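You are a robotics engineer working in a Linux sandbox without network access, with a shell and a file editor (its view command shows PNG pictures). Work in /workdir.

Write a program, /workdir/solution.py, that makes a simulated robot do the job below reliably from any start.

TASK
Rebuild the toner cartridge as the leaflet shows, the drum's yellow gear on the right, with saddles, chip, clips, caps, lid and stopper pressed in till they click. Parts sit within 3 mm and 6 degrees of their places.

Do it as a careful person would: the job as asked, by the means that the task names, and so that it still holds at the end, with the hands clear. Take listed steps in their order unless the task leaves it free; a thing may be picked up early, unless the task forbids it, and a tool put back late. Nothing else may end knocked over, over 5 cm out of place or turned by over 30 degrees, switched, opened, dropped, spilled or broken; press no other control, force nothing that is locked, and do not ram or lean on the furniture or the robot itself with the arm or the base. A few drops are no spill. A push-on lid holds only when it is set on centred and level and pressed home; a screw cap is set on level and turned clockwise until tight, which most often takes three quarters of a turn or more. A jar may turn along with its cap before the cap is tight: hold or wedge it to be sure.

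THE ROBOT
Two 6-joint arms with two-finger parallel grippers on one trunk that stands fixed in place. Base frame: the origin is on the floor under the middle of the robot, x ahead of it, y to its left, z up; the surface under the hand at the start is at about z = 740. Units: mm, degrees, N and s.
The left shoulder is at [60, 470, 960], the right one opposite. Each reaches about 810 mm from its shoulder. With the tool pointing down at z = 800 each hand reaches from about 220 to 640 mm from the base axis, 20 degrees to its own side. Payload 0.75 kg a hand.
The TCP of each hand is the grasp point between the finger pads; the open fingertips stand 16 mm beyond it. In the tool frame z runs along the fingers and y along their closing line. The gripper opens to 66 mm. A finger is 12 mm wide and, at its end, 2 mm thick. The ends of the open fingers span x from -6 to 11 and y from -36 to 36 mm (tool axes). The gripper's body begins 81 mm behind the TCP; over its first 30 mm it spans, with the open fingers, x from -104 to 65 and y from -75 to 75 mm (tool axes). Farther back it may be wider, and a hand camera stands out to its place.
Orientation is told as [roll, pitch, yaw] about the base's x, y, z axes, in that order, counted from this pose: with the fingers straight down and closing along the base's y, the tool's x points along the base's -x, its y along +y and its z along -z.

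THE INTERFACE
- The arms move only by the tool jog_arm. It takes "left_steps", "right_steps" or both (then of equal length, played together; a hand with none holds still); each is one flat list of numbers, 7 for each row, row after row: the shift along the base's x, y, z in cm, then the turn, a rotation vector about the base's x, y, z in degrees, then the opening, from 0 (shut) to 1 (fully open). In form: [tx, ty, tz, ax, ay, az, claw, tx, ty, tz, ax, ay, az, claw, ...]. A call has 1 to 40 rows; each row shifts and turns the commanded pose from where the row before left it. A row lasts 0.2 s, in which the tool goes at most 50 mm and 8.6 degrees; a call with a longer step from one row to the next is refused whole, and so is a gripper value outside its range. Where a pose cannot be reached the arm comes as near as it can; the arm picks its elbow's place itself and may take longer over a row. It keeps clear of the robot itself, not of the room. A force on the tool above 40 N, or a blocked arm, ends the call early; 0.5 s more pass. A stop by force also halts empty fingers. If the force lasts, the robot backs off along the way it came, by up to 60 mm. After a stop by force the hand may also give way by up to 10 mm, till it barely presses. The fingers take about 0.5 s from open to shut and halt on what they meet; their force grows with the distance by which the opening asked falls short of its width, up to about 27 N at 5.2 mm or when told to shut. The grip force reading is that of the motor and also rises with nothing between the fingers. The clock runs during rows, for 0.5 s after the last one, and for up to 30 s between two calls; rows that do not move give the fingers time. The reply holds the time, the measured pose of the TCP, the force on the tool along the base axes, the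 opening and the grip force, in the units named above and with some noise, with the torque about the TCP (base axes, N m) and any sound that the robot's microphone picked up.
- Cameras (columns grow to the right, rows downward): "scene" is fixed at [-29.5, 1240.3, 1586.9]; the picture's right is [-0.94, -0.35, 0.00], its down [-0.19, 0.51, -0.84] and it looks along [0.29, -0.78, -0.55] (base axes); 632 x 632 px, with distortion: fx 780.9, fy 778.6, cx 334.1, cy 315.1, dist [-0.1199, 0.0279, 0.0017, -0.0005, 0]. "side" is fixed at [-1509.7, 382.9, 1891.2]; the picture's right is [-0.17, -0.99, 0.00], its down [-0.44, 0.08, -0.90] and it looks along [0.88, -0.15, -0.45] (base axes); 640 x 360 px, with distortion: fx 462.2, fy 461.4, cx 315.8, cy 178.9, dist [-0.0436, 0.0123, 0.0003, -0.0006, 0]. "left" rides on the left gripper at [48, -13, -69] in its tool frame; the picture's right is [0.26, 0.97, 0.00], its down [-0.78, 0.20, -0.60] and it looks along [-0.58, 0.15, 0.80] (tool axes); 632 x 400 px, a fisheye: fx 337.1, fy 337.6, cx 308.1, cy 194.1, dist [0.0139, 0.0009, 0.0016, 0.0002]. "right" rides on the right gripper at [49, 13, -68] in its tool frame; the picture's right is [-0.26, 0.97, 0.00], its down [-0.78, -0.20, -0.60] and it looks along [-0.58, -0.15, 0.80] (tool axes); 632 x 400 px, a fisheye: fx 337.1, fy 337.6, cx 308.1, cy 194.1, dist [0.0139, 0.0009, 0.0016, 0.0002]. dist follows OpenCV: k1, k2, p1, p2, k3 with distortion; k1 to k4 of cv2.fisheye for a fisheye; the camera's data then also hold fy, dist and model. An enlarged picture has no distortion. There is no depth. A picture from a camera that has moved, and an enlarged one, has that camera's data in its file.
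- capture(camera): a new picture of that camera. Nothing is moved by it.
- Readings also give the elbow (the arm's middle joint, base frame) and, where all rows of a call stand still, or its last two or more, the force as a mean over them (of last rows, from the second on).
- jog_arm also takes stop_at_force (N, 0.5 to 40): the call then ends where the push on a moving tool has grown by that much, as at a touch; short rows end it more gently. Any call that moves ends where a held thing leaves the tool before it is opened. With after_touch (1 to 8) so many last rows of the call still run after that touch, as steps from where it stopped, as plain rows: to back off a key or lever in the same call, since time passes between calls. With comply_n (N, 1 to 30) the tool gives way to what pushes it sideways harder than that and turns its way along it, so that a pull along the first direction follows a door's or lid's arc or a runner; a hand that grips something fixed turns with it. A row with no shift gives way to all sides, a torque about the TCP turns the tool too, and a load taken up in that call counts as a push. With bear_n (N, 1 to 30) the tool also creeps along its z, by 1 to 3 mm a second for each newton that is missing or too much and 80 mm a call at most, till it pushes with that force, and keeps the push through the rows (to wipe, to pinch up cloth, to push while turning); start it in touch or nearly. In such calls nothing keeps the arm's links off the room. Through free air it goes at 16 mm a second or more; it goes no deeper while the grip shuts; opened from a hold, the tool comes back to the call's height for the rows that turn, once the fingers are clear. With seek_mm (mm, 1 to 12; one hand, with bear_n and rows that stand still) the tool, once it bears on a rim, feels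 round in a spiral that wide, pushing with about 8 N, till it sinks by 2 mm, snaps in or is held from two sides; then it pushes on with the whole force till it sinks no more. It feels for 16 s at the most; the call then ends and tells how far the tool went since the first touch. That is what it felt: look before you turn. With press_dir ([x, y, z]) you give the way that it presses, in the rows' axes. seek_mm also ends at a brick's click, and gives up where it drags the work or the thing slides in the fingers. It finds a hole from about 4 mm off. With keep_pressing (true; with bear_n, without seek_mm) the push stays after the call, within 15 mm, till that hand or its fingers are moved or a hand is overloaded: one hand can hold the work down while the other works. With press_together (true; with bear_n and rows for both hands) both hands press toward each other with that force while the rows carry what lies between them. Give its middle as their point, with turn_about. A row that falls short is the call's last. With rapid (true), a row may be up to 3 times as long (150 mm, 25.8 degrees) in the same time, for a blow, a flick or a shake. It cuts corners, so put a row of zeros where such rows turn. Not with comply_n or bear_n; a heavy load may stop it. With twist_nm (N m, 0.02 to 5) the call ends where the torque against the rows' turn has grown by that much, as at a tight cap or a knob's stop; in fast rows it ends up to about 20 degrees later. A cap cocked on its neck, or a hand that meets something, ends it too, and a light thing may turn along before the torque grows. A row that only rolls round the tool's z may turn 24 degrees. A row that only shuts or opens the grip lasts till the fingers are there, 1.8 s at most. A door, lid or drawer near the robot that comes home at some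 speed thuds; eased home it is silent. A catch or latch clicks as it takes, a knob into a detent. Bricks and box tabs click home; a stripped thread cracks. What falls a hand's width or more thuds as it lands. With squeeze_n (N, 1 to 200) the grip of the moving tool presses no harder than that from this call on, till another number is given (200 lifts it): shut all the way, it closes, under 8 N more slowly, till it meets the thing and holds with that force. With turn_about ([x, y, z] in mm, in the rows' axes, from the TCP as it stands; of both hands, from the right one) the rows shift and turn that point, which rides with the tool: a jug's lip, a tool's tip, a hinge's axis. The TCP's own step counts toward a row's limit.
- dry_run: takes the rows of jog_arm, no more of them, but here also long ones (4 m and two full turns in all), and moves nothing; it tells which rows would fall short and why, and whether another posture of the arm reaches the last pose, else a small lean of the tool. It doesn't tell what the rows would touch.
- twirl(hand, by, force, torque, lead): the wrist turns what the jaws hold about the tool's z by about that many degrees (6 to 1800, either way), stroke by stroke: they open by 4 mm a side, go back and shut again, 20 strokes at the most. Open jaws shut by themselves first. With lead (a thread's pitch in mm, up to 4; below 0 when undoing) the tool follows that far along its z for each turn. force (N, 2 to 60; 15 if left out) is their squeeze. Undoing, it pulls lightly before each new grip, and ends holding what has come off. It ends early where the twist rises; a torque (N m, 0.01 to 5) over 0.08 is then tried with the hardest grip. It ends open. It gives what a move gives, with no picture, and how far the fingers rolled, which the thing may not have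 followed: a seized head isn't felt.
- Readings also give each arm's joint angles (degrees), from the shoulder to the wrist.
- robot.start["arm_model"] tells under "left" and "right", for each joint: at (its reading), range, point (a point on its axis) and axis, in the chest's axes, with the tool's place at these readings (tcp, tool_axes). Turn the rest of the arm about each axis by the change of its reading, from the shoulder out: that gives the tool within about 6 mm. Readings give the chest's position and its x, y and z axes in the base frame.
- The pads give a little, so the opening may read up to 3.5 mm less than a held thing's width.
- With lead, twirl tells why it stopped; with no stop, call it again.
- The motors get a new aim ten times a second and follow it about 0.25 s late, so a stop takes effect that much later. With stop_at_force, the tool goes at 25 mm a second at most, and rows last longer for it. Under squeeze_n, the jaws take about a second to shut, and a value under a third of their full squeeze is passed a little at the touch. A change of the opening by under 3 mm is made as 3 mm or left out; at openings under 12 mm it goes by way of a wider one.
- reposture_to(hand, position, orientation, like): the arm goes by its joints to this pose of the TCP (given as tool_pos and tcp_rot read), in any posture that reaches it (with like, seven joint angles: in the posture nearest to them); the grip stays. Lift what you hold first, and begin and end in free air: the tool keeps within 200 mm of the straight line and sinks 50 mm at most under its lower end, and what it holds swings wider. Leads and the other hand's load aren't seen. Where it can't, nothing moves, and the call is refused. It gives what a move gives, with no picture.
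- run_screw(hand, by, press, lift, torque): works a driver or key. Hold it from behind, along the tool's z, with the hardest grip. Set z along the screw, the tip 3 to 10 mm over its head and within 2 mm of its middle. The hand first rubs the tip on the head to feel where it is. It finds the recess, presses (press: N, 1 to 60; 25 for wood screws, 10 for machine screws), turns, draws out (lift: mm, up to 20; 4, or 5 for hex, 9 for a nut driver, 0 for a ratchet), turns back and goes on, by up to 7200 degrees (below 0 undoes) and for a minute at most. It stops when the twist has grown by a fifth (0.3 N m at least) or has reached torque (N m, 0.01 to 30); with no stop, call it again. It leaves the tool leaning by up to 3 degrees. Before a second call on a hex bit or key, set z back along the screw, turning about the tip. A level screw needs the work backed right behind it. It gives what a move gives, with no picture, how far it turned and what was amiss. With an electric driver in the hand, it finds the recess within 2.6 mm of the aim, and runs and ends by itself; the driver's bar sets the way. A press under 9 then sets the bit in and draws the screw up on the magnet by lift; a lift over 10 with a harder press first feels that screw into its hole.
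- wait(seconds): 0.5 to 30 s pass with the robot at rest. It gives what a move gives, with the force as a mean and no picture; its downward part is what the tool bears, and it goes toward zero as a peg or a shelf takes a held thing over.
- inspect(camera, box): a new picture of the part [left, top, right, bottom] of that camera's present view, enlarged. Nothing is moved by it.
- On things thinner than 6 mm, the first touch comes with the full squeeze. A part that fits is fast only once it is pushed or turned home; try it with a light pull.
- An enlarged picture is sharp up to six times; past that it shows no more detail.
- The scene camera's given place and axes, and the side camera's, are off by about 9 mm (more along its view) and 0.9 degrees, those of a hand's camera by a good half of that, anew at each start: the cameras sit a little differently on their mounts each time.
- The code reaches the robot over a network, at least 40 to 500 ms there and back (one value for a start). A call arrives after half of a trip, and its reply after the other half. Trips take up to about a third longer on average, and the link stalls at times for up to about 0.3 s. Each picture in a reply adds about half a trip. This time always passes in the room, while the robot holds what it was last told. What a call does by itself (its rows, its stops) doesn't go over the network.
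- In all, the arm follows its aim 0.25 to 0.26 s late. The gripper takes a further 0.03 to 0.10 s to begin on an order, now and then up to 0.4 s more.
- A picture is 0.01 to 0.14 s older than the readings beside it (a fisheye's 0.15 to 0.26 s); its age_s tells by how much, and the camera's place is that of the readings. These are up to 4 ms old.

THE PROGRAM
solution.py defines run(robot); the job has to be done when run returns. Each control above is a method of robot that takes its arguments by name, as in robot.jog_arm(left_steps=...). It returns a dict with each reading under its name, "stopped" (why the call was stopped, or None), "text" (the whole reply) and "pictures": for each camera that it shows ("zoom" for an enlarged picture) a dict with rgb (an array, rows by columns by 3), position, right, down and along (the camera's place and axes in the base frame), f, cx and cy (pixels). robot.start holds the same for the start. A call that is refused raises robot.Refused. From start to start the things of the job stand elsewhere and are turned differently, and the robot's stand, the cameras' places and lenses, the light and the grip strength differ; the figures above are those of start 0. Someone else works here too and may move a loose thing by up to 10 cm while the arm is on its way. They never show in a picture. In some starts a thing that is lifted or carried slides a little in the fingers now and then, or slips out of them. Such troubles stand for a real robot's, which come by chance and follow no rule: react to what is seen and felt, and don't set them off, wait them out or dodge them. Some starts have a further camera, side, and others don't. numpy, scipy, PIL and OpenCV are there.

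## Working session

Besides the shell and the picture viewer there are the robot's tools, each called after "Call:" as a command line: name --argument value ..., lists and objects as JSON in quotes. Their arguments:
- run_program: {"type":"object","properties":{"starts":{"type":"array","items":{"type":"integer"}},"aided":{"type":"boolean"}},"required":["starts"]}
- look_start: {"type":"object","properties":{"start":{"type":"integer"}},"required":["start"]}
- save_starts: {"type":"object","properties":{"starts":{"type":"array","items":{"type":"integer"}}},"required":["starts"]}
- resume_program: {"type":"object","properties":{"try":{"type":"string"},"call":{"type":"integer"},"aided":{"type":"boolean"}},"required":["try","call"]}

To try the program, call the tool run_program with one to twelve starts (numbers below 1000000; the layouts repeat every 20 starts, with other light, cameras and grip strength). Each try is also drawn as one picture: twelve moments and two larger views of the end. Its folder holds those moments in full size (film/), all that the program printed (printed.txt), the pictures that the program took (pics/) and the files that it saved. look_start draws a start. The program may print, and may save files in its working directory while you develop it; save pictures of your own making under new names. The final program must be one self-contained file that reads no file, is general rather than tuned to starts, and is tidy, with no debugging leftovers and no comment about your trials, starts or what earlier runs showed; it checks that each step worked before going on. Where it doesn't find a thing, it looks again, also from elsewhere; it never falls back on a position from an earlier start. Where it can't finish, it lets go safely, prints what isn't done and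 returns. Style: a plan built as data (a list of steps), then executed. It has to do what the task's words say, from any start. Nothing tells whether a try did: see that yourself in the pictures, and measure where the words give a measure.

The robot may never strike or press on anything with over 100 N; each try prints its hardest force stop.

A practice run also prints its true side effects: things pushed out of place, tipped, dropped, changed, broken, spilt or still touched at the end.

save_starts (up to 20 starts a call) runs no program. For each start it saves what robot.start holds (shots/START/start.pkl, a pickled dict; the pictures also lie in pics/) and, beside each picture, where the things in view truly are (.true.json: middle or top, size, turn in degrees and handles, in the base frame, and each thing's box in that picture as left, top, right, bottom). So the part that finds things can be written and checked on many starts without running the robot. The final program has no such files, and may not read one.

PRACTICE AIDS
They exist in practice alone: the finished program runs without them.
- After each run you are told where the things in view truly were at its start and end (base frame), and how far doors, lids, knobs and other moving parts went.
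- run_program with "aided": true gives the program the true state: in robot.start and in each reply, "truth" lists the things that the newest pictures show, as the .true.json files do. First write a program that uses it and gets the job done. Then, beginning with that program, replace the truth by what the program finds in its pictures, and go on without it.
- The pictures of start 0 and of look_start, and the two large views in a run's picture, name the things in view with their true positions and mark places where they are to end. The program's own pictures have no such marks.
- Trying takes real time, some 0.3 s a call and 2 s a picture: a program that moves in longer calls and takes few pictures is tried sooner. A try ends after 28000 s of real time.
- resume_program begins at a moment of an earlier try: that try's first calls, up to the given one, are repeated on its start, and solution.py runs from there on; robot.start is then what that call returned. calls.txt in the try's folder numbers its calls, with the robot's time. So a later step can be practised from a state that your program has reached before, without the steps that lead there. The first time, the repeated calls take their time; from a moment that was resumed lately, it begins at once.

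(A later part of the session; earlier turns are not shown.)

```bash
cd /workdir; ls dev dev/src; wc -l dev/src/*; cat dev/src/10_geometry* dev/src/20_solid* dev/src/30_parts*
```

```text
dev:
a1.py
a2.py
a3.py
ba.pkl
ba.py
base.py
big.py
blob.py
build.sh
cal.py
devlog.py
ed.py
ffing.py
ffing0.py
ffing2.py
fhand.py
fing.pkl
fkin.py
fkin2.py
fkin3.py
fkin4.py
flong.py
frack.py
froll.py
fshell.py
fsmall.py
geo.py
kin.py
kin_012_start16.pkl
kin_012_start3.pkl
kin_012_start5.pkl
lib.py
m.png
m1.png
mk.sh
mont.py
mount.pkl
paints.pkl
paints.py
paints2.py
photo.py
pic.py
plansim.py
plot.py
ps1.txt
ps2.txt
psall.sh
r0.txt
r1.txt
rank.py
sh.sh
sheet.py
shell.pkl
show.sh
small.pkl
smoke.py
src
src_v1
src_v2
src_v3
src_v4
t1.py
t10.py
t11.py
t2.py
t3.py
t4.py
t5.py
t6.py
t7.py
t8.py
t9.py
t_a.py
t_b.py
t_c.py
t_h.py
t_i.py
t_j.py
t_k.py
tr.sh
true16.py
v1.py
vd.py
wire.py
zm.py

dev/src:
10_geometry.py
20_solid.py
30_parts.py
40_arm.py
50_vision.py
60_rig.py
70_senses.py
75_planner.py
80_hands.py
90_plan.py
    60 dev/src/10_geometry.py
   142 dev/src/20_solid.py
   156 dev/src/30_parts.py
   201 dev/src/40_arm.py
   324 dev/src/50_vision.py
   147 dev/src/60_rig.py
   298 dev/src/70_senses.py
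   174 dev/src/75_planner.py
   349 dev/src/80_hands.py
    59 dev/src/90_plan.py
  1910 total
import re
from collections import namedtuple
from functools import cache, cached_property, partial
from itertools import product

import cv2
import numpy as np
from scipy.linalg import block_diag
from scipy.optimize import least_squares
from scipy.spatial.transform import Rotation

TABLE = 740.0
X, Y, Z = np.eye(3)


class Trouble(Exception):
    """A step did not work out; it may be tried again."""


# ---------------------------------------------------------------- poses (4 x 4, mm and degrees)

def unit(v):
    return v / np.maximum(np.linalg.norm(v, axis=-1, keepdims=True), 1e-12)


def shift(*v):
    T = np.eye(4)
    T[:3, 3] = np.ravel(v)
    return T


def turn(vector):
    T = np.eye(4)
    T[:3, :3] = cv2.Rodrigues(np.radians(np.asarray(vector, float)))[0]
    return T


def inv(T):
    return np.linalg.inv(T)


def apply(T, points):
    return np.asarray(points, float) @ T[:3, :3].T + T[:3, 3]


def nudge(T, step):
    """T shifted by step[:3] and turned about its own origin by step[3:], along the outer axes."""
    moved = turn(step[3:]) @ T
    moved[:3, 3] = T[:3, 3] + step[:3]
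    return moved


def step_between(A, B):
    """The step that nudges A onto B."""
    return np.r_[B[:3, 3] - A[:3, 3], Rotation.from_matrix(B[:3, :3] @ A[:3, :3].T).as_rotvec(degrees=True)]


def heading(v):
    return np.degrees(np.arctan2(v[1], v[0]))

# ---------------------------------------------------------------- solids made of convex pieces

# A piece spans two rings of corners. Of a round one only the outline shows; a shiny one shows no true edges.
Piece = namedtuple('Piece', 'a b paint round shiny', defaults=(None, False, False))


def prism(axis, low, high, outline, paint=None):
    outline = np.array(outline, float)
    return Piece(np.insert(outline, axis, low, 1), np.insert(outline, axis, high, 1), paint)


def rectangle(x0, x1, y0, y1, z):
    return np.array([(x0, y0, z), (x1, y0, z), (x1, y1, z), (x0, y1, z)], float)


def box(x0, x1, y0, y1, z0, z1, paint=None):
    return Piece(rectangle(x0, x1, y0, y1, z0), rectangle(x0, x1, y0, y1, z1), paint)


def rod(axis, low, high, radius, paint=None, at=(0, 0), taper=0.0, shiny=False):
    count = 12 if radius < 5 else 24
    angles = np.arange(count) * 2 * np.pi / count
    ring = np.c_[np.cos(angles), np.sin(angles)]
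    return Piece(np.insert(at + ring * radius, axis, low, 1), np.insert(at + ring * (radius - taper), axis, high, 1),
                 paint, True, shiny)


def mirrored(pieces, axis=0):
    flip = 1 - 2 * np.eye(3)[axis]
    return pieces + [p._replace(a=p.a * flip, b=p.b * flip) for p in pieces]


def spaced(length, pitch):
    count = max(1, round(length / pitch))
    return (np.arange(count) + 0.5) / count


def faces_of(piece):
    """The corner lists of a piece's sides, then of its two ends."""
    a, b = piece.a, piece.b
    return [np.array([a[i - 1], a[i], b[i], b[i - 1]]) for i in range(len(a))] + [a, b]


class Solid:
    """A union of pieces, with sample points on its edges (rim) and on its faces (skin)."""

    def __init__(self, pieces, pitch):
        self.pieces = pieces
        self.corners = np.concatenate([np.r_[p.a, p.b] for p in pieces])
        self.low, self.high = self.corners.min(0), self.corners.max(0)
        self.middle, self.radius = (self.low + self.high) / 2, np.linalg.norm(self.high - self.low) / 2
        planes = [[self.plane(face, p) for face in faces_of(p)] for p in pieces]
        self.first = np.cumsum([0] + [len(group) for group in planes[:-1]])
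        self.planes = np.concatenate(planes).astype('f4')
        self.sample_edges(planes, pitch)
        self.sample_faces(planes, 2.5 * pitch)
        self.probes = np.r_[self.corners, self.rim[::2], self.skin]

    @staticmethod
    def plane(face, piece):
        normal = unit(np.cross(face, np.roll(face, -1, 0)).sum(0))
        normal *= np.sign((face.mean(0) - np.r_[piece.a, piece.b].mean(0)) @ normal)
        return np.r_[normal, normal @ face.mean(0)]

    def sample_edges(self, planes, pitch):
        rows = []
        for p, group in zip(self.pieces, planes):
            n = len(p.a)
            for i in range(n):
                for u, v, other, soft in ((p.a[i - 1], p.a[i], n, False), (p.b[i - 1], p.b[i], n + 1, False),
                                          (p.a[i], p.b[i], (i + 1) % n, p.round)):
                    length = np.linalg.norm(v - u)
                    if length > 0.3 and not p.shiny:
                        same = np.r_[(v - u) / length, group[i][:3], group[other][:3], soft]
                        rows += [np.r_[u + (v - u) * s, same] for s in spaced(length, pitch * np.clip(length / 40, 1, 2))]
        rows = np.array(rows)
        at, along, one, two, soft = *np.split(rows[:, :12], 4, 1), rows[:, 12] > 0
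        filled = sum((self.depth(at + 0.08 * (np.cos(t) * one + np.sin(t) * np.cross(along, one))) < 0).astype(int)
                     for t in (np.arange(24) + 0.5) * np.pi / 12)
        keep = np.where(soft, self.depth(at + 0.1 * unit(one + two)) > 0, (filled != 12) & (filled < 23))
        self.rim, self.along, self.sides, self.soft = at[keep], along[keep], (one[keep], two[keep]), soft[keep]

    def sample_faces(self, planes, pitch):
        rows, paints = [], []
        for p, group in zip(self.pieces, planes):
            for face, plane in zip(faces_of(p), group):
                if len(face) == 4:
                    u, v = face[1] - face[0], face[2] - face[3]
                    points = [(face[0] + u * s) * (1 - t) + (face[3] + v * s) * t
                              for s in spaced(np.linalg.norm(u), pitch)
                              for t in spaced(np.linalg.norm(face[3] - face[0]), pitch)]
                else:
                    centre = face.mean(0)
                    points = [centre + (corner - centre) * s for corner in face[::2]
                              for s in spaced(np.linalg.norm(corner - centre), pitch)]
                rows += [np.r_[point, plane[:3]] for point in points]
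                paints += [p.paint] * len(points)
        rows = np.array(rows)
        keep = self.depth(rows[:, :3] + 0.05 * rows[:, 3:]) > 0
        self.skin, self.normals, self.paints = rows[keep, :3], rows[keep, 3:], np.array(paints)[keep]

    def depth(self, points):
        """Roughly how far outside the points are; negative inside."""
        return np.maximum.reduceat(points.astype('f4') @ self.planes[:, :3].T - self.planes[:, 3], self.first, 1).min(1)

    def hides(self, eye, points, grow=-0.04):
        room = (self.planes[:, 3] + grow - self.planes[:, :3] @ eye).astype('f4')
        rate = (points - eye).astype('f4') @ self.planes[:, :3].T
        ahead = rate > -1e-6
        cross = room / np.where(np.abs(rate) < 1e-6, 1e-6, rate)
        enter = np.maximum.reduceat(np.where(ahead, 0, cross), self.first, 1)
        leave = np.minimum.reduceat(np.where(ahead, cross, 1), self.first, 1)
        return (enter < np.minimum(leave, 1)).any(1)

    def outline(self, eye, most):
        """Points of the edges that show from the eye, and the edges' directions there."""
        one, two = (((eye - self.rim) * side).sum(1) > 0 for side in self.sides)
        shown = thinned(np.flatnonzero(np.where(self.soft, one != two, one | two)), 2 * most)
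        shown = shown[~self.hides(eye, self.rim[shown])]
        return self.rim[shown], self.along[shown]


def thinned(items, most):
    return items[np.linspace(0, len(items) - 1, min(len(items), most)).astype(int)]


# A solid at a pose, and how many millimetres others must keep away from it.
Body = namedtuple('Body', 'solid pose margin', defaults=(0.0,))


def touches(movers, obstacles, margin=0.0):
    for mover in movers:
        centre = apply(mover.pose, mover.solid.middle)
        for solid, pose, own_margin in obstacles:
            near, back = margin + mover.margin + own_margin, inv(pose)
            spot = apply(back, centre)
            if np.linalg.norm(spot - np.clip(spot, solid.low, solid.high)) < mover.solid.radius + near:
                points = apply(back @ mover.pose, mover.solid.probes)
                points = points[((points > solid.low - near) & (points < solid.high + near)).all(1)]
                if len(points) and solid.depth(points).min() < near:
                    return True
    return False
# ---------------------------------------------------------------- the things of the job
# Each is drawn as it sits in the cartridge: x to the right, y from the front to the back, z up.

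def shell_pieces():
    def tower(x0, x1, y0, y1, front, back, knee, top):
        return prism(0, x0, x1, [(y0, 4), (y1, 4), (y1, knee), (y1 - back, top), (y0 + front, top), (y0, knee)])

    def pocket(x, y, half_x, half_y, wall, top):
        def section(middle, half, k):
            return [(middle + k * (half + out), z) for out, z in ((0, 4), (wall, 4), (wall, top), (1, top), (0, top - 1.6))]
        return ([prism(1, y - half_y - wall, y + half_y + wall, section(x, half_x, k)) for k in (-1, 1)]
                + [prism(0, x - half_x, x + half_x, section(y, half_y, k)) for k in (-1, 1)])

    end = [box(122, 132, -58.1, -37, 4, 21.8), tower(122, 132, -37, -21.3, 0, 2, 37, 40),
           box(122, 132, -21.3, -12.5, 4, 28), tower(122, 132, -12.5, 0.75, 2, 2, 37, 40),
           box(122, 132, 0.75, 7.55, 4, 24), tower(122, 132, 7.55, 16.7, 2, 0, 37, 40),
           box(122, 132, 16.7, 20.1, 4, 30), box(129, 132, 20.1, 58.3, 4, 32),
           tower(117.4, 129, 22.1, 35.85, 0, 2.5, 20, 24), box(117.4, 129, 35.85, 42.6, 4, 13),
           tower(117.4, 129, 42.6, 55.25, 2.5, 0, 20, 24), box(105.85, 118.2, -54.7, -42.3, 4, 29.8),
           rod(2, 29.8, 41, 2.1, at=(112, -48.5), shiny=True), *pocket(108, -27.95, 6.25, 7.25, 2.6, 9)]
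    end += [rod(2, 40, 47, 2.3, at=(127.5, y), taper=0.9) for y in (-28.9, 12.2)]
    end += [box(x - 0.5, x + 0.5, -58.1, 20.1, 4, 5) for x in (16.1, 48.3, 80.5)]
    rest = [box(-132, 132, -60.8, 58.3, 0.4, 4), box(-132, 132, -60.8, -58.1, 4, 21.8), box(-129, 129, 20.1, 22.1, 4, 32),
            box(-129, 129, 55.25, 58.3, 4, 32), box(-85.9, -53.8, -77.1, -60.8, 0.4, 4),
            *pocket(-69.85, -69.05, 10.3, 4.3, 3, 12)]
    return [p._replace(paint='black') for p in mirrored(end) + rest]


def saddle_pieces(paint):
    prong = prism(0, -6, 6, [(3.4, 9.5), (7, 9.5), (7, 15), (4.85, 15), (3.4, 12.9)], paint)
    return [box(-6, 6, -7, 7, 0, 9.5, paint), *mirrored([prong], 1)]


SHAPES = {
    'shell': shell_pieces(),
    'rack': [box(-85, 85, -104, 104, 0, 4, 'wood'), *mirrored([box(63, 77, -100, 100, 4, 20)._replace(shiny=True)])],
    'white saddle': saddle_pieces('white'),
    'blue saddle': saddle_pieces('blue'),
    'chip': [box(-10, 10, -3.9, 3.9, 0, 22, 'green'), *mirrored([box(1.5, 7.6, -4.05, -3.9, 11, 19.1)])],
    'charge roller': [rod(0, -100.7, 100.7, 6, 'black'), rod(0, -114, 114, 3, shiny=True)],
    'developer roller': [rod(0, -113, 113, 7, 'brown'), *mirrored([rod(0, 113, 121.2, 6.7, 'white')]),
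                         rod(0, -131, 131, 3, shiny=True)],
    'drum': [rod(0, -113, 113, 12, 'teal'), rod(0, 113, 121.2, 11.6, 'yellow'), rod(0, -121.2, -113, 12, 'black'),
             rod(0, -131, 131, 4, shiny=True)],
    'auger': [rod(0, -112.5, 112.5, 4.6, 'white'), *mirrored([rod(0, 112.5, 115.5, 6.3, 'white')]),
              rod(0, -127, 127, 2.9, 'white')],
    'lid': [box(-128.6, 128.6, -16.2, 16.2, 0, 5, 'black'), box(-132, 132, -19, 19, 5, 9, 'black'),
            box(-32, 32, -7, 7, 9, 21, 'blue'), box(-102, -58, -8, 8, 9, 9.1, 'white'),
            rod(2, 9, 9.1, 12.5, at=(85, 0)), rod(2, 9.1, 9.2, 7.3, at=(85, 0))],
    'wiper': [box(-120, 120, -9, 9, 0, 2, 'steel'), box(-94.7, 94.7, -9, -7.4, 2, 12), box(-104, 104, 9, 17.8, 0, 1.9, 'amber'),
              *mirrored([rod(2, 2, 2.1, 3.2, at=(112, 0))])],
    'stopper': [rod(2, 0, 6, 7, 'red'), rod(2, 6, 8.5, 11, 'red'), rod(2, 8.5, 20, 8, 'red'), rod(2, 20, 21, 8, 'red', taper=1)],
    'cap': [box(-6, 6, -26, 26, 0, 7.8, 'grey'), box(-5.7, 5.7, -25.7, 25.7, 7.8, 11.6, 'grey'),
            rod(2, 11.6, 18.5, 2.4, 'grey'), rod(2, 18.5, 20, 2.4, 'grey', taper=0.9),
            *mirrored([rod(2, -0.1, 0, 2.9, at=(0, 20.6))], 1)],
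    'clip': [rod(2, 0, 9, 6.55, 'yellow'), rod(2, 9, 12, 6.45, 'yellow'), rod(2, 12, 13, 6.45, 'yellow', taper=1),
             rod(2, -0.1, 0, 2.8)],
    'cover': [box(-134, 134, -24, 24, 7, 9.5, 'orange'), *mirrored([box(-116, 116, 22, 24, 0, 7, 'orange')], 1),
              *mirrored([rod(2, 9.5, 9.6, 3.2, at=(127.5, 0))])],
}
RACK = 16.0


def upright(up):
    """The turn that brings a direction to the vertical."""
    up = unit(np.array(up, float))
    axis = np.cross(up, Z) if abs(up[2]) < 1 else X
    return turn(unit(axis) * np.degrees(np.arccos(up[2])))


def about(axis, step, through=(0, 0, 0)):
    return np.array([shift(through) @ turn(axis * a) @ shift(-np.array(through)) for a in np.arange(0, 360, step)])


class Kind:
    """What is known of a kind of thing.

    ups: the directions that may point up where it lies, the likeliest first
    same: the turns that leave it as it was
    grips: where the fingers may meet it: (middle, closing direction, width)
    """

    def __init__(self, name, ups, same, grips, rolls=False):
        self.name, self.same, self.grips, self.rolls = name, same, grips, rolls
        self.long = max(np.ptp(np.r_[p.a, p.b], axis=0).max() for p in SHAPES[name]) > 100
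        self.solid = Solid(SHAPES[name], 1.5 if self.long else 0.6)
        self.rests = [self.lying(upright(up)) for up in ups]
        self.rests += [shift(Z * RACK) @ self.rests[0]] if rolls else []

    def turnings(self, rest, step):
        """The rest turned about the vertical in such steps, without those that look alike."""
        alike = np.sum(self.same[:, :3, :3] @ rest[2, :3] @ rest[2, :3] > 0.999)
        return about(Z, step)[:max(1, round(360 / step / alike))] @ rest

    def alike(self, a, b):
        """Whether two poses are turned the same way, as far as it matters."""
        return np.trace((inv(a) @ b @ self.same)[:, :3, :3], axis1=1, axis2=2).max() > 2.8

    def lying(self, R):
        """The pose, so turned, on the table with its middle over the origin."""
        middle = apply(R, self.solid.middle)
        return shift(-middle[0], -middle[1], TABLE - round(apply(R, self.solid.corners)[:, 2].min() * 2 - 0.4) / 2) @ R


def along(reach, y, z, width):
    return [((x, y, z), Y, width) for x in (0, -reach / 3, reach / 3, -2 * reach / 3, 2 * reach / 3, -reach, reach)]


def roller(name, width, reach, ends_alike=True):
    same = np.concatenate([about(X, 10) @ end for end in (TWICE if ends_alike else ONCE)])
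    return Kind(name, [Z], same, along(reach, 0, 0, width), rolls=True)


ONCE, TWICE, ROUND = about(Z, 360), about(Z, 180), about(Z, 15)
KINDS = {kind.name: kind for kind in [
    Kind('shell', [Z], ONCE, along(60, -59.4, 15, 2.7) + along(60, 56.8, 25, 3) + [((x, -6, 33), X, 10) for x in (-127, 127)]),
    Kind('rack', [Z], TWICE, []),
    *[Kind(name, [X, Z, Y, -Z], TWICE, [((2, 0, 11.5), Y, 14), ((0, 0, 9), Y, 14), ((0, 0, 6), X, 12)])
      for name in ('white saddle', 'blue saddle')],
    Kind('chip', [-Y, Z, Y, X, -X, -Z], ONCE,
         [((0, y, z), X, 20) for z in (16, 6) for y in (-1, 1)] + [((0, 0, 11), X, 20), ((0, 0, 13), Y, 8)]),
    roller('charge roller', 12, 51), roller('developer roller', 14, 51), roller('drum', 24, 51, False), roller('auger', 14, 90),
    Kind('lid', [Z], ONCE, along(21, 0, 17.5, 14) + along(90, 0, 7.5, 38)),
    Kind('wiper', [Z], ONCE, along(75, -8.2, 9.5, 1.6)),
    Kind('stopper', [Z, (1, 0, -0.25), -Z], ROUND, [((0, 0, 16), Y, 16)]),
    Kind('cap', [X, Z, Y, (0.8, 0, -0.6)], TWICE, [((0, 0, 7), Y, 52), ((0, 0, 7), X, 12)]),
    Kind('clip', [Z, X, -Z], ROUND, [((0, 0, 7), Y, 13)]),
    Kind('cover', [Z], TWICE, along(96, 0, 8, 48)),
]}


class Part:
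    """A thing of the job: where it belongs in the shell's frame, and where it was last seen.

    entry: how high above its seat it first meets what guides it there
    push: the most force in N with which it is pressed till it clicks; none for a part that is only laid in
    drop: how high above its seat it is let go, since the fingers have no room lower down
    button: where on it the fingertips may press, if not on the middle of its top
    """

    def __init__(self, kind, seat=(0, 0, 0), entry=0.0, push=0, drop=0.0, button=None):
        self.kind, self.seat, self.entry, self.push, self.drop = KINDS[kind], shift(seat), entry, push, drop
        self.name, self.solid = kind, self.kind.solid
        self.button = shift(button or Z * self.solid.high[2])
        self.ends = np.array([self.solid.middle + X * k * self.solid.high[0] * self.kind.long for k in (-1, 1)])
        self.pose = None
        self.sure = self.fitted = False
        self.failed = []

    @property
    def middle(self):
        return apply(self.pose, self.solid.middle)

    @property
    def body(self):
        return Body(self.solid, self.pose)
```

```bash
cd /workdir; cat dev/src/40_arm* dev/src/50_vision*
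```

```text
# ---------------------------------------------------------------- the arms

UPPER_ARM, FOREARM, HAND = np.hypot(300, 60), 300.0, 199.75
CRANK = np.degrees(np.arctan2(60, 300))
LOWEST = np.array([-120, -95, 30, -150, 15, -165])
HIGHEST = np.array([120, 66, 170, 150, 118, 165])
SAG = np.array([0, -1.5, -0.3, 0, -0.15, 0])
STICTION = np.array([0.22, 0.68, 0.28, 0.08, 0.05, 0.2])
STIFFNESS = np.array([43, 265, 227, 78, 37, 10.4])
FULL_GAP = 66.0
STILL = [np.zeros(6)]

FINGER = Solid([Piece(rectangle(-1.8, 7.8, 0, 1.6, 16),
                      np.array([(-16.5, 3.5, -28), (23, 3.5, -28), (17.5, 19, -28), (-11.5, 19, -28)])),
                Piece(rectangle(-16.5, 23, 3.5, 19, -28), rectangle(-24, 24, 4, 22, -45)),
                box(-18, 24, 2, 20, -68, -45)], 1.5)
PALM = Solid([box(-18, 24, -74, 74, -98, -68), box(42, 65, -25, 25, -95, -70), box(-28, 28, -28, 28, -200, -98),
              prism(1, -22, 22, [(-98.5, -95.7), (-60.5, -113.5), (-20, -110), (-20, -134), (-70, -134), (-108, -116.5)])], 4)
UPPER_LINK = Solid([box(-45, 45, -45, 45, 60, UPPER_ARM + 35)], 10)
FORE_LINK = Solid([box(-30, FOREARM + 30, -35, 35, -30, 30)], 10)


class FingerEdges:
    """The edges of both fingers that show in the hand's own camera."""
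    CORNERS = np.array([(15.7, 16.1, -20.2), (7.9, 1.58, 16.2), (7.8, 0.18, 15.95), (-1.65, -0.08, 15.2), (-13.5, 3.1, -19.8)])
    middle, radius = np.array([3, 0, 8.0]), 10.0

    def __init__(self, gap):
        rows = np.array([np.r_[a + (b - a) * s + Y * gap / 2, unit(b - a)] for a, b in zip(self.CORNERS, self.CORNERS[1:])
                         for s in spaced(np.linalg.norm(b - a), 0.5)])
        self.rows = np.r_[rows, rows * [1, -1, 1, 1, -1, 1]]

    def outline(self, eye, most):
        return np.split(thinned(self.rows, most), 2, 1)


def fingers(tool, gap, margin=0.0):
    return [Body(FINGER, tool @ np.diag([1, k, 1, 1]) @ shift(Y * gap / 2), margin) for k in (1, -1)]


def clicks_in(reply):
    """A catch snaps as it takes and pops as it lets go."""
    return re.findall(r'\b(?:snap|pop)\b', reply['text'])


class Arm:
    """One arm. Joint angles are true ones (readings plus offset) unless they are named otherwise."""

    def __init__(self, robot, hand, sounds):
        self.robot, self.hand, self.sounds = robot, hand, sounds
        self.side = 1.0 if hand == 'right' else -1.0
        self.shoulder = np.array([60, -470 * self.side, 960.0])
        self.mount = self.seen_mount = shift(47.8, 12.67 * self.side, -69.45) @ turn(Z * (90 + 14.9 * self.side)) @ turn(X * -36.67)
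        self.offset = np.zeros(6)
        self.opening = FULL_GAP
        self.lens = robot.start['pictures'][hand]
        self.twin = self.held = self.grasp = None
        self.note(robot.start)
        self.aim = self.angles

    def note(self, reply):
        tool = np.eye(4)
        tool[:3, :3] = Rotation.from_euler('xyz', reply[self.hand + '_tcp_rot'], degrees=True).as_matrix() * [-1, 1, -1]
        tool[:3, 3] = reply[self.hand + '_tool_pos']
        self.reading = self.solve(tool)
        self.gap = reply[self.hand + '_finger_gap']
        self.reply = reply

    @property
    def angles(self):
        return self.reading + self.offset

    @property
    def tool(self):
        return self.forward(self.angles)

    def frames(self, q):
        """The poses of the upper arm at the shoulder, the forearm at the elbow, the wrist and the tool."""
        upper = shift(self.shoulder) @ turn(Z * self.side * q[0]) @ turn(Y * (q[1] + CRANK))
        fore = upper @ shift(0, 0, UPPER_ARM) @ turn(Y * (q[2] - CRANK - 90))
        wrist = fore @ shift(FOREARM, 0, 0) @ turn(X * self.side * q[3]) @ turn(Y * q[4]) @ turn(X * self.side * q[5])
        return upper, fore, wrist, wrist @ shift(HAND, 0, 0) @ turn(Y * 90)

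    def forward(self, q):
        return self.frames(q)[3]

    def bodies(self, q, gap):
        upper, fore, _, tool = self.frames(q)
        return fingers(tool, gap) + [Body(PALM, tool, 4), Body(FORE_LINK, fore, 10), Body(UPPER_LINK, upper, 10)]

    def load(self, q):
        """The body of what the hand holds, in a list."""
        return [Body(self.held.solid, self.forward(q) @ inv(self.grasp))] if self.held else []

    def lowest(self, q):
        return min(apply(pose, solid.corners)[:, 2].min() for solid, pose, _ in self.bodies(q, self.gap) + self.load(q))

    def solve(self, T):
        """Joint angles for one tool pose or a stack of them; the elbow is straight where it is too far."""
        x, z = T[..., :3, 0], T[..., :3, 2]
        w = T[..., :3, 3] - HAND * z - self.shoulder
        d = np.minimum(np.linalg.norm(w, axis=-1), UPPER_ARM + FOREARM - 1e-6)
        swing = np.arctan2(w[..., 1], w[..., 0])
        inner = np.arccos(np.clip((UPPER_ARM ** 2 + d * d - FOREARM ** 2) / (2 * UPPER_ARM * d), -1, 1))
        lift = np.arctan2(np.hypot(w[..., 0], w[..., 1]), w[..., 2]) - inner
        bend = np.arccos(np.clip((d * d - UPPER_ARM ** 2 - FOREARM ** 2) / (2 * UPPER_ARM * FOREARM), -1, 1))
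        fore = np.stack([np.sin(lift + bend) * np.cos(swing), np.sin(lift + bend) * np.sin(swing),
                         np.cos(lift + bend)], -1)
        across = np.stack([-np.sin(swing), np.cos(swing), 0 * swing], -1)
        roll = np.arctan2((z * across).sum(-1), -(z * np.cross(fore, across)).sum(-1))
        pitch = np.arccos(np.clip((z * fore).sum(-1), -1, 1))
        spin = np.arctan2((fore * np.cross(z, x)).sum(-1), -(fore * x).sum(-1))
        q = np.degrees(np.stack([swing, lift, bend, roll, pitch, spin], -1))
        return q * [self.side, 1, 1, self.side, 1, self.side] + [0, -CRANK, CRANK, 0, 0, 0]

    def strain(self, T):
        """How awkward tool poses are for this arm; infinite where they cannot be reached."""
        q = self.solve(T)
        room = np.minimum(q - LOWEST, HIGHEST - q)
        cost = (np.maximum(1 - room / [20, 10, 30, 40, 20, 20], 0) ** 2).sum(-1) + (q[..., 3] / 120) ** 2
        return np.where(room.min(-1) >= 0, cost, np.inf)

    def jacobian(self, point):
        """The step of a point that rides with the tool for a degree of each joint, as columns."""
        local = inv(self.tool) @ shift(point)
        return np.array([step_between(shift(point), self.forward(self.angles + 0.01 * e) @ local) for e in np.eye(6)]).T * 100

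    def yielding(self, point, force):
        """How far each joint's command must lie beyond it for that point to push with that force."""
        return np.degrees(np.degrees(force @ self.jacobian(point)[:3] / 1000) / STIFFNESS)

    def line(self, start, goal, pace=12.0):
        """Joint angles along a straight line that starts and ends gently; pace in mm a row."""
        step = step_between(start, goal)
        length = max(np.linalg.norm(step[:3]), np.linalg.norm(step[3:]) * 5)
        return [self.solve(nudge(start, step * s)) for s in eased(length / pace)]

    def sweep(self, start, goal, pace=30.0):
        """Joint angles that change evenly, starting and ending gently."""
        d = np.abs(goal - start)
        length = max(10 * np.hypot(d[0], d[1] + d[2] / 2) + 4 * (d[3] + d[4]), 5 * np.hypot(d[1:5].sum(), d[0] + d[5]))
        return [start + (goal - start) * s for s in eased(length / pace)]

    def follow(self, path, hold=False, trust=1.0):
        """Play joint angles. Each joint is led by as much as it sticks, and let go of at the end unless it is to hold.
        By what the joints then miss their goal, with so much trust, their commands were off."""
        at, way, aims = self.angles, np.zeros(6), []
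        for q in path:
            moving = np.abs(q - at) > 0.03
            at, way = np.where(moving, q, at), np.where(moving, np.sign(q - at), way)
            aims.append(at + way * STICTION)
        self.command(aims + [aims[-1]] * 2 + ([] if hold else [aims[-1], at]))
        self.aim = self.aim + trust * (self.angles - at)

    def advance(self, step):
        """Go on by a step the way that the joints already pull. Only rows that do not turn are followed finely."""
        change = self.solve(shift(step) @ self.tool) - self.angles
        count = max(1, round(np.linalg.norm(step) / 2))
        self.command([self.aim + change * k / count for k in range(1, count + 1)] + [self.aim + change] * 2, turning=False)

    def approach(self, goal, way, points, within):
        """Come up to a goal along a way, again and again till the points, given in the tool's frame, are on course."""
        start = shift(-way * 7) @ goal
        for attempt in range(12):
            self.follow(self.line(self.tool, start, 6) + self.line(start, goal, 3), hold=True, trust=0.6 if attempt else 1.0)
            miss = np.linalg.norm(np.cross(apply(self.tool, points) - apply(goal, points), way), axis=1).max()
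            if miss < within * (1 + attempt / 10):
                break
        LOG('    approach', attempt + 1, miss)

    def relax(self):
        self.command([self.angles] * 2)

    def command(self, aims, turning=True):
        """Take the joints' commands through these angles."""
        poses = [self.forward(q - self.offset + SAG) for q in [self.aim, *aims]]
        rows, self.aim = [], aims[-1]
        for a, b in zip(poses, poses[1:]):
            step = step_between(a, b) * np.repeat([1, turning], 3)
            count = int(max(np.linalg.norm(step[:3]) / 48, np.linalg.norm(step[3:]) / 8.3)) + 1
            rows += [step / count] * count
        self.play(rows)

    def play(self, rows):
        """Send rows (mm and degrees)."""
        claw = float(np.clip(self.opening / FULL_GAP, 0, 1))
        for k in range(0, len(rows), 40):
            flat = [float(v) for row in rows[k:k + 40] for v in (*row[:3] / 10, *row[3:], claw)]
            self.note(self.robot.jog_arm(**{self.hand + '_steps': flat}))
            self.twin.note(self.reply)
            self.sounds += clicks_in(self.reply)
            if self.reply['stopped']:
                self.aim = self.angles
                raise Trouble('the %s arm was stopped: %s' % (self.hand, self.reply['stopped']))


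def eased(rows):
    count = int(rows * 1.5) + 2
    return (1 - np.cos(np.pi * np.arange(1, count + 1) / count)) / 2

# ---------------------------------------------------------------- seeing

# How each paint looks in a light of middling strength.
PAINTS = {
    'table': (208, 186, 152), 'shade': (156, 138, 110), 'floor': (135, 122, 106), 'wood': (197, 160, 114),
    'black': (74, 70, 67), 'white': (255, 248, 235), 'grey': (188, 183, 175), 'blue': (95, 124, 174),
    'green': (90, 135, 92), 'teal': (66, 166, 133), 'yellow': (235, 208, 100), 'amber': (226, 179, 110),
    'orange': (245, 147, 63), 'red': (213, 90, 76), 'brown': (120, 96, 77),
}


def tone(rgb):
    """Brightness, red over green and green over blue, as logarithms."""
    return np.log(rgb + 3).astype('f4') @ np.array([(1 / 3, 1, 0), (1 / 3, -1, 1), (1 / 3, 0, -1)], 'f4')


def exposed(paint, light):
    """How a paint comes out in a picture: what is too bright washes out."""
    rgb = light * PAINTS[paint]
    return np.minimum(rgb + (255 - rgb) * np.clip(rgb.max(-1, keepdims=True) / 232 - 1.1, 0, 1), 255)


def lighting(rgb):
    """The light's strength and colour over a picture, judged by the bare table in it."""
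    level, cast = rgb[..., 2:] / PAINTS['table'][2], np.ones(3)
    for tolerance in (0.15, 0.08, 0.05):
        bare = (np.abs(tone(rgb) - tone(exposed('table', level * cast)))[..., 1:] < tolerance).all(2) & (level[..., 0] > 0.55)
        plain = bare & (rgb.max(2) < 250)
        if plain.sum() > 60:
            cast = np.median((rgb / level.clip(0.1))[plain], 0) / PAINTS['table']
    usual = np.median(level[bare]) if bare.sum() > 60 else 1.0
    weight, total = (cv2.GaussianBlur(bare * values, (0, 0), 4) for values in (1.0, level[..., 0] - usual))
    return (usual + total / (weight + 0.05))[..., None] * cast


def pixels(lens, local):
    """Where points given in a camera's frame show in its picture."""
    scale = 1 / np.maximum(local[:, 2], 1e-3)
    if lens.get('model') == 'fisheye':
        radius = np.hypot(local[:, 0], local[:, 1]) + 1e-9
        angle = np.arctan2(radius, local[:, 2])
        scale = angle * np.polyval(np.r_[lens['dist'][::-1], 1], angle ** 2) / radius
    return local[:, :2] * scale[:, None] * [lens['f'], lens.get('fy', lens['f'])] + [lens['cx'], lens['cy']]


class View:
    """A camera at a pose, and the bodies that stand in its view."""

    def __init__(self, lens, camera, screens):
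        self.lens, self.camera, self.screens = lens, camera, screens
        self.size = np.array(lens['rgb'].shape[1::-1])

    @property
    def eye(self):
        return self.camera[:3, 3]

    def project(self, points):
        return pixels(self.lens, apply(inv(self.camera), np.atleast_2d(points)))

    def scale(self, point):
        """Pixels to a millimetre at that point."""
        return np.linalg.norm(np.diff(self.project([point, point + self.camera[:3, 0]]), axis=0))

    def sees(self, points, subject=None):
        uv = self.project(points)
        seen = ((uv > 3) & (uv < self.size - 4)).all(1)
        for solid, pose, margin in self.screens:
            if solid is not subject and seen.any() and in_line(self.eye, points[seen], apply(pose, solid.middle), solid.radius + margin):
                back = inv(pose)
                seen[seen] = ~solid.hides(apply(back, self.eye), apply(back, points[seen]), margin)
        return seen


class Shot(View):
    """A view and its picture."""

    @cached_property
    def image(self):
        return cv2.GaussianBlur(np.sqrt(self.lens['rgb'].astype('f4') / 255 + 0.01), (0, 0), 0.8)

    def edges(self, solid, pose, most):
        """The solid's edge points and directions that this picture should show, in the solid's frame."""
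        points, along = solid.outline(apply(inv(pose), self.eye), most)
        seen = self.sees(apply(pose, points), solid)
        return points[seen], along[seen]

    def place(self, points, along, pose):
        """Pixels and normals in the picture of such edge points."""
        uv = self.project(apply(pose, points))
        return uv, unit(self.project(apply(pose, points + 0.05 * along)) - uv) @ [[0, 1], [-1, 0]]

    def offsets(self, uv, normals, reach):
        """How far along each normal the nearest clear edge lies, and how clear it is."""
        steps = np.arange(-reach - 1, reach + 2)
        profile = 0
        for aside in (-2, 0, 2):
            xy = ((uv + aside * normals @ [[0, 1], [-1, 0]])[:, None] + steps[:, None] * normals[:, None]).astype('f4')
            profile = profile + cv2.remap(self.image, xy, None, cv2.INTER_LINEAR, borderMode=cv2.BORDER_REPLICATE) / 3
        slope = np.linalg.norm(profile[:, 2:] - profile[:, :-2], axis=2)
        before, here, after = slope[:, :-2], slope[:, 1:-1], slope[:, 2:]
        score = (here >= before) * (here > after) * (here > 0.012) * np.sqrt(here) * np.exp(-1.4 * (steps[2:-2] / reach) ** 2)
        best = np.arange(len(uv)), score.argmax(1)
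        a, b, c = before[best], here[best], after[best]
        fine = np.clip(0.5 * (a - c) / np.minimum(a - 2 * b + c, -1e-9), -0.5, 0.5)
        return steps[2:-2][best[1]] + fine, (score[best] > 0) * b / (b + 0.036)

    def edge_maps(self, step):
        """Blurred maps, shrunk by step, of the edges that face each of eight directions."""
        small = cv2.GaussianBlur(cv2.resize(self.image, None, fx=1 / step, fy=1 / step, interpolation=cv2.INTER_AREA), (0, 0), 0.6)
        gx, gy = cv2.Sobel(small, -1, 1, 0) / 4, cv2.Sobel(small, -1, 0, 1) / 4
        maps = []
        for angle in np.arange(8) * np.pi / 8:
            c, s = np.float32(np.cos(angle)), np.float32(np.sin(angle))
            g = np.maximum(np.linalg.norm(c * gx + s * gy, axis=2) - 1.5 * np.linalg.norm(c * gy - s * gx, axis=2), 0)
            maps.append(cv2.GaussianBlur(cv2.dilate(g / (g + 0.06), np.ones((3, 3))), (0, 0), 1.0))
        return np.array(maps)

    @cached_property
    def paints(self):
        """For each paint, how likely it is at each pixel."""
        rgb, size = self.image ** 2 * 255, tuple(self.size)
        light, seen, odds = lighting(cv2.resize(rgb, None, fx=1 / 8, fy=1 / 8, interpolation=cv2.INTER_AREA)), tone(rgb), {}
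        for name in PAINTS:
            off = seen - cv2.resize(tone(exposed(name, light)), size)
            off[..., 0] *= name != 'black' or off[..., 0] > 0
            odds[name] = (1 + off ** 2 @ np.array((0.28, 0.07, 0.08), 'f4') ** -2) ** -4
        total = sum(odds.values())
        odds['steel'] = odds['grey'] + odds['white']
        return {name: value / total for name, value in odds.items()}

    def colour_match(self, solid, pose):
        """How well the picture has the solid's paints where they should be."""
        eye = apply(inv(pose), self.eye)
        shown = np.flatnonzero((unit(eye - solid.skin) * solid.normals).sum(1) > 0.4)
        shares = []
        for paint in set(solid.paints[shown]) - {None}:
            points = solid.skin[thinned(shown[solid.paints[shown] == paint], 150)]
            points = apply(pose, points[~solid.hides(eye, points)])
            u, v = self.project(points[self.sees(points, solid)]).round().astype(int).T
            shares += [self.paints[paint][v, u].mean()] if len(u) > 3 else []
        return np.mean(shares) if shares else 0.0


def in_line(eye, points, centre, radius):
    rays = points - eye
    share = np.clip(rays @ (centre - eye) / (rays * rays).sum(1), 0, 1)
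    return np.linalg.norm(eye + rays * share[:, None] - centre, axis=1).min() < radius


def moved_about(pose, pivot, step):
    return nudge(shift(pivot), step) @ shift(-pivot) @ pose


# A solid at a guessed pose, from which it may differ by about slack (mm and degrees along the axes).
Model = namedtuple('Model', 'solid pose slack axes', defaults=(np.eye(3),))
CAMERA_SLACK = (2, 2, 2, 0.4, 0.4, 0.4)


def edge_terms(shot, points, along, pose, reach, pivots):
    """For edge points of a posed solid: how they move across their edges with a step about each pivot, how far off
    the picture has them and how clearly, the width and the noise of that search, and their weight."""
    world = apply(pose, points)
    uv, normals = shot.place(points, along, pose)
    scale = shot.scale(world.mean(0))
    noise = 0.5 + 0.1 * scale
    span = int(np.clip(reach * scale, 2 * noise + 2, 30))
    off, clear = shot.offsets(uv, normals, span)
    pull = np.stack([((shot.project(world + 0.01 * e) - uv) * normals).sum(1) * 100 for e in np.eye(3)], 1)
    return ([np.c_[pull, np.radians(np.cross(world - pivot, pull))] for pivot in pivots],
            np.c_[off, clear, np.tile([span / 4, noise, 8 / np.sqrt(len(off))], (len(off), 1))])


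def fit_all(models, shots, reach, loose=False):
    """Draw the models' edges onto those in the shots, from up to reach mm off; if loose, the cameras after the first
    may be a little off too. Returns each model's pose and the share of its edges that was found."""
    centre = apply(models[0].pose, models[0].solid.middle)
    starts = [m.pose @ shift(m.solid.middle) for m in models] + [shift(centre)] * len(shots)
    slacks = [m.slack for m in models] + [np.array(CAMERA_SLACK) * (1 if loose and k else 1e-3) for k in range(len(shots))]
    weigh = block_diag(*[np.kron(np.eye(2), axes.T) / np.asarray(slack, float)[:, None]
                         for axes, slack in zip([m.axes for m in models] + [np.eye(3)] * len(shots), slacks)])
    places, pairs = list(starts), list(product(range(len(models)), range(len(shots))))
    cameras = [len(models) + [tuple(other.eye) for other in shots].index(tuple(shot.eye)) for shot in shots]
    for stage, share in enumerate((1, 0.8, 0.6, 0.4, 0.25, 0.15, 0.1, 0.1)):
        terms = []
        poses = {(m, k): shift(centre) @ inv(places[cameras[k]]) @ places[m] @ shift(-models[m].solid.middle) for m, k in pairs}
        if stage in (0, 4):
            edges = {(m, k): shots[k].edges(models[m].solid, poses[m, k], 900) for m, k in pairs}
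        for (m, k), (points, along) in edges.items():
            if len(points) >= 20:
                pulls, rest = edge_terms(shots[k], points, along, poses[m, k], reach * share, [places[m][:3, 3], centre])
                J = np.zeros((len(points), len(places), 6))
                J[:, m], J[:, cameras[k]] = pulls[0], -pulls[1]
                terms.append(np.c_[J.reshape(len(J), -1), rest, np.full(len(J), m)])
        if not terms:
            return [(m.pose, 0.0) for m in models]
        terms = np.concatenate(terms)
        J, (off, clear, width, noise, weight, owner) = terms[:, :-6], terms[:, -6:].T
        back = weigh @ np.ravel([step_between(place, start) for place, start in zip(places, starts)])
        step = np.zeros(len(back))
        for _ in range(5):
            w = clear * weight / noise ** 2 / (1 + ((off - J @ step) / width) ** 2) / 4
            step = np.linalg.solve((J.T * w) @ J + weigh.T @ weigh, (J.T * w) @ off + weigh.T @ back)
        places = [nudge(place, s) for place, s in zip(places, step.reshape(-1, 6))]
    found = (np.abs(off - J @ step) < noise + 0.2) * np.minimum(2 * clear, 1) * weight
    return [(place @ shift(-model.solid.middle), found[owner == m].sum() / (weight[owner == m].sum() + 1e-9))
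            for m, (model, place) in enumerate(zip(models, places))]


def fit(solid, pose, shots, slack, reach):
    return fit_all([Model(solid, pose, slack)], shots, reach)[0]


def distance(solid, a, b):
    """How far apart a solid's corners are, on average, at two poses."""
    return np.linalg.norm(apply(a - b, solid.corners), axis=1).mean()


def best_fit(model, guesses, shots, reach):
    """The best of the fits from the model's own pose and from other guesses: by the share and the number of the edges
    that were found, by the colours, and by how near it stays to the model's pose."""
    def merit(pose, found):
        shown = sum(len(shot.edges(model.solid, pose, 900)[0]) for shot in shots)
        colours = np.mean([shot.colour_match(model.solid, pose) for shot in shots])
        return found + 0.1 * np.log(shown + 1) + 0.25 * colours - min(0.012 * distance(model.solid, pose, model.pose), 0.08)

    fits = [fit_all([model._replace(pose=pose)], shots, reach)[0] for pose in [model.pose, *guesses]]
    LOG('      fits', np.array([found for _, found in fits]))
    return max(fits, key=lambda result: merit(*result)) if len(fits) > 1 else fits[0]


def slide(solid, guesses, shot, reach, normal=Z):
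    """Shift each guessed pose by up to reach mm in a plane to where its edges match best; the best come first."""
    shown, _ = shot.edges(solid, guesses[0], 100)
    scale = min(shot.scale(apply(guesses[0], shown.mean(0) if len(shown) else solid.middle)), 30)
    step = max(2, round(scale * (2.0 if solid.radius > 50 else 0.8)))
    span = int(np.ceil(reach * scale / step))
    maps = shot.edge_maps(step)
    windows = np.lib.stride_tricks.sliding_window_view(
        np.pad(maps, ((0, 0), (span, span), (span, span)), constant_values=0.15), (2 * span + 1,) * 2, (1, 2))
    results = []
    for pose in guesses:
        points, along = shot.edges(solid, pose, 150 + int(solid.radius))
        if len(points) >= 20:
            uv, normals = shot.place(points, along, pose)
            facing = np.round(np.arctan2(normals[:, 1], normals[:, 0]) / (np.pi / 8)).astype(int) % 8
            u, v = np.minimum(uv // step, np.array(maps.shape[:0:-1]) - 1).astype(int).T
            match = windows[facing, v, u].mean(0)
            wanted = (np.array(np.unravel_index(match.argmax(), match.shape))[::-1] - span) * step
            centre = apply(pose, points.mean(0))
            pull = (shot.project(centre + np.eye(3)) - shot.project(centre)).T
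            results.append((match.max(), shift(np.linalg.solve(np.r_[pull, [normal]], np.r_[wanted, 0])) @ pose))
    return [pose for _, pose in sorted(results, key=lambda result: -result[0])]


CELL, CORNER, CELLS = 2.5, np.array([150, -600.0]), (256, 480)


def table_cells(height):
    return np.c_[np.indices(CELLS).reshape(2, -1).T * CELL + CORNER, np.full(np.prod(CELLS), height)]


def chart(shots, height, paints, known=()):
    """The table from above, at a height: how likely each paint is in each cell, the known bodies left out."""
    cells = table_cells(height)
    sums, weights = np.zeros((len(paints), *CELLS), 'f4'), np.full(CELLS, 1e-6, 'f4')
    for shot in shots:
        free = np.ones(shot.size[::-1], 'f4')
        for solid, pose, _ in known:
            uv = shot.project(apply(pose, solid.probes))
            u, v = uv[((uv >= 0) & (uv < shot.size)).all(1)].astype(int).T
            free[v, u] = 0
        free = cv2.erode(free, np.ones((7, 7)))
        coarse = cells.reshape(*CELLS, 3)[2::4, 2::4]
        seen = shot.sees(coarse.reshape(-1, 3)).reshape(coarse.shape[:2]).astype('u1')
        nearness = (300 / np.linalg.norm(coarse - shot.eye, axis=2)) ** 6
        weight = (cv2.erode(seen, np.ones((3, 3))) * nearness).repeat(4, 0).repeat(4, 1)
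        uv = shot.project(cells).reshape(*CELLS, 2).astype('f4')
        sums += np.array([cv2.remap(shot.paints[name] * free, uv, None, cv2.INTER_LINEAR) for name in paints]) * weight
        weights += weight
    return dict(zip(paints, sums / (weights + 0.01)))


def table_edge(shots):
    """The x along which the pictures change most: the table's front edge."""
    xs = np.arange(160, 340, 2.0)
    points = np.array([(x, y, TABLE) for x in xs for y in range(-440, 441, 8)])
    change, count = 0, 1e-6
    for shot in shots:
        before, behind = (cv2.remap(shot.image, shot.project(points + X * d).reshape(len(xs), -1, 2).astype('f4'), None, cv2.INTER_LINEAR)
                          for d in (-4, 4))
        seen = shot.sees(points).reshape(len(xs), -1)
        change += (seen * np.minimum(np.linalg.norm(before - behind, axis=2), 0.15)).sum(1)
        count += seen.sum(1)
    return xs[np.argmax(change / count)]


def sightings(solid, rest, shots, count, known=(), allowed=True):
    """The poses at which the shots look most like this solid in this rest, with their scores."""
    eye = apply(inv(rest), Z * 1e4)
    top = np.flatnonzero(((solid.normals @ rest[2, :3]) > 0.6) & solid.paints.astype(bool))
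    top = top[~solid.hides(eye, solid.skin[top])]
    points, paints = apply(rest, solid.skin[top]), solid.paints[top]
    names, areas = np.unique(paints, return_counts=True)
    samples = [(name, p[:2], share / min(area, 40)) for name, area, share in zip(names, areas, areas ** 0.3 / (areas ** 0.3).sum())
               for p in points[paints == name][np.random.default_rng(0).permutation(area)[:40]]]
    half = np.abs(apply(rest, solid.corners)[:, :2]).max(0) + 9
    samples += [(names[areas.argmax()], half * (s, k)[::order], -1 / 40)
                for s in np.linspace(-1, 1, 10) for k in (-1, 1) for order in (1, -1)]
    pad = int(np.linalg.norm(half) / CELL) + 2
    maps = {name: np.pad(m, pad) for name, m in chart(shots, points[:, 2].mean() - 2, names, known).items()}
    best, yaws = np.full(CELLS, -1.0, 'f4'), np.zeros(CELLS)
    for yaw in np.arange(0, 360, np.clip(400 / solid.radius, 3, 45)):
        score, R = np.zeros(CELLS, 'f4'), turn(Z * yaw)[:2, :2]
        for name, point, weight in samples:
            i, j = (R @ point / CELL).round().astype(int) + pad
            score += np.float32(weight) * maps[name][i:i + CELLS[0], j:j + CELLS[1]]
        yaws[score > best] = yaw
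        best = np.maximum(best, score)
    found, best = [], np.where(allowed, best, -1)
    for _ in range(count):
        i, j = np.unravel_index(best.argmax(), CELLS)
        found.append((best[i, j], shift(*(CORNER + CELL * np.array([i, j])), 0) @ turn(Z * yaws[i, j]) @ rest))
        cv2.circle(best, (int(j), int(i)), int(min(half.max(), 40) / CELL), -1, -1)
    return found
```

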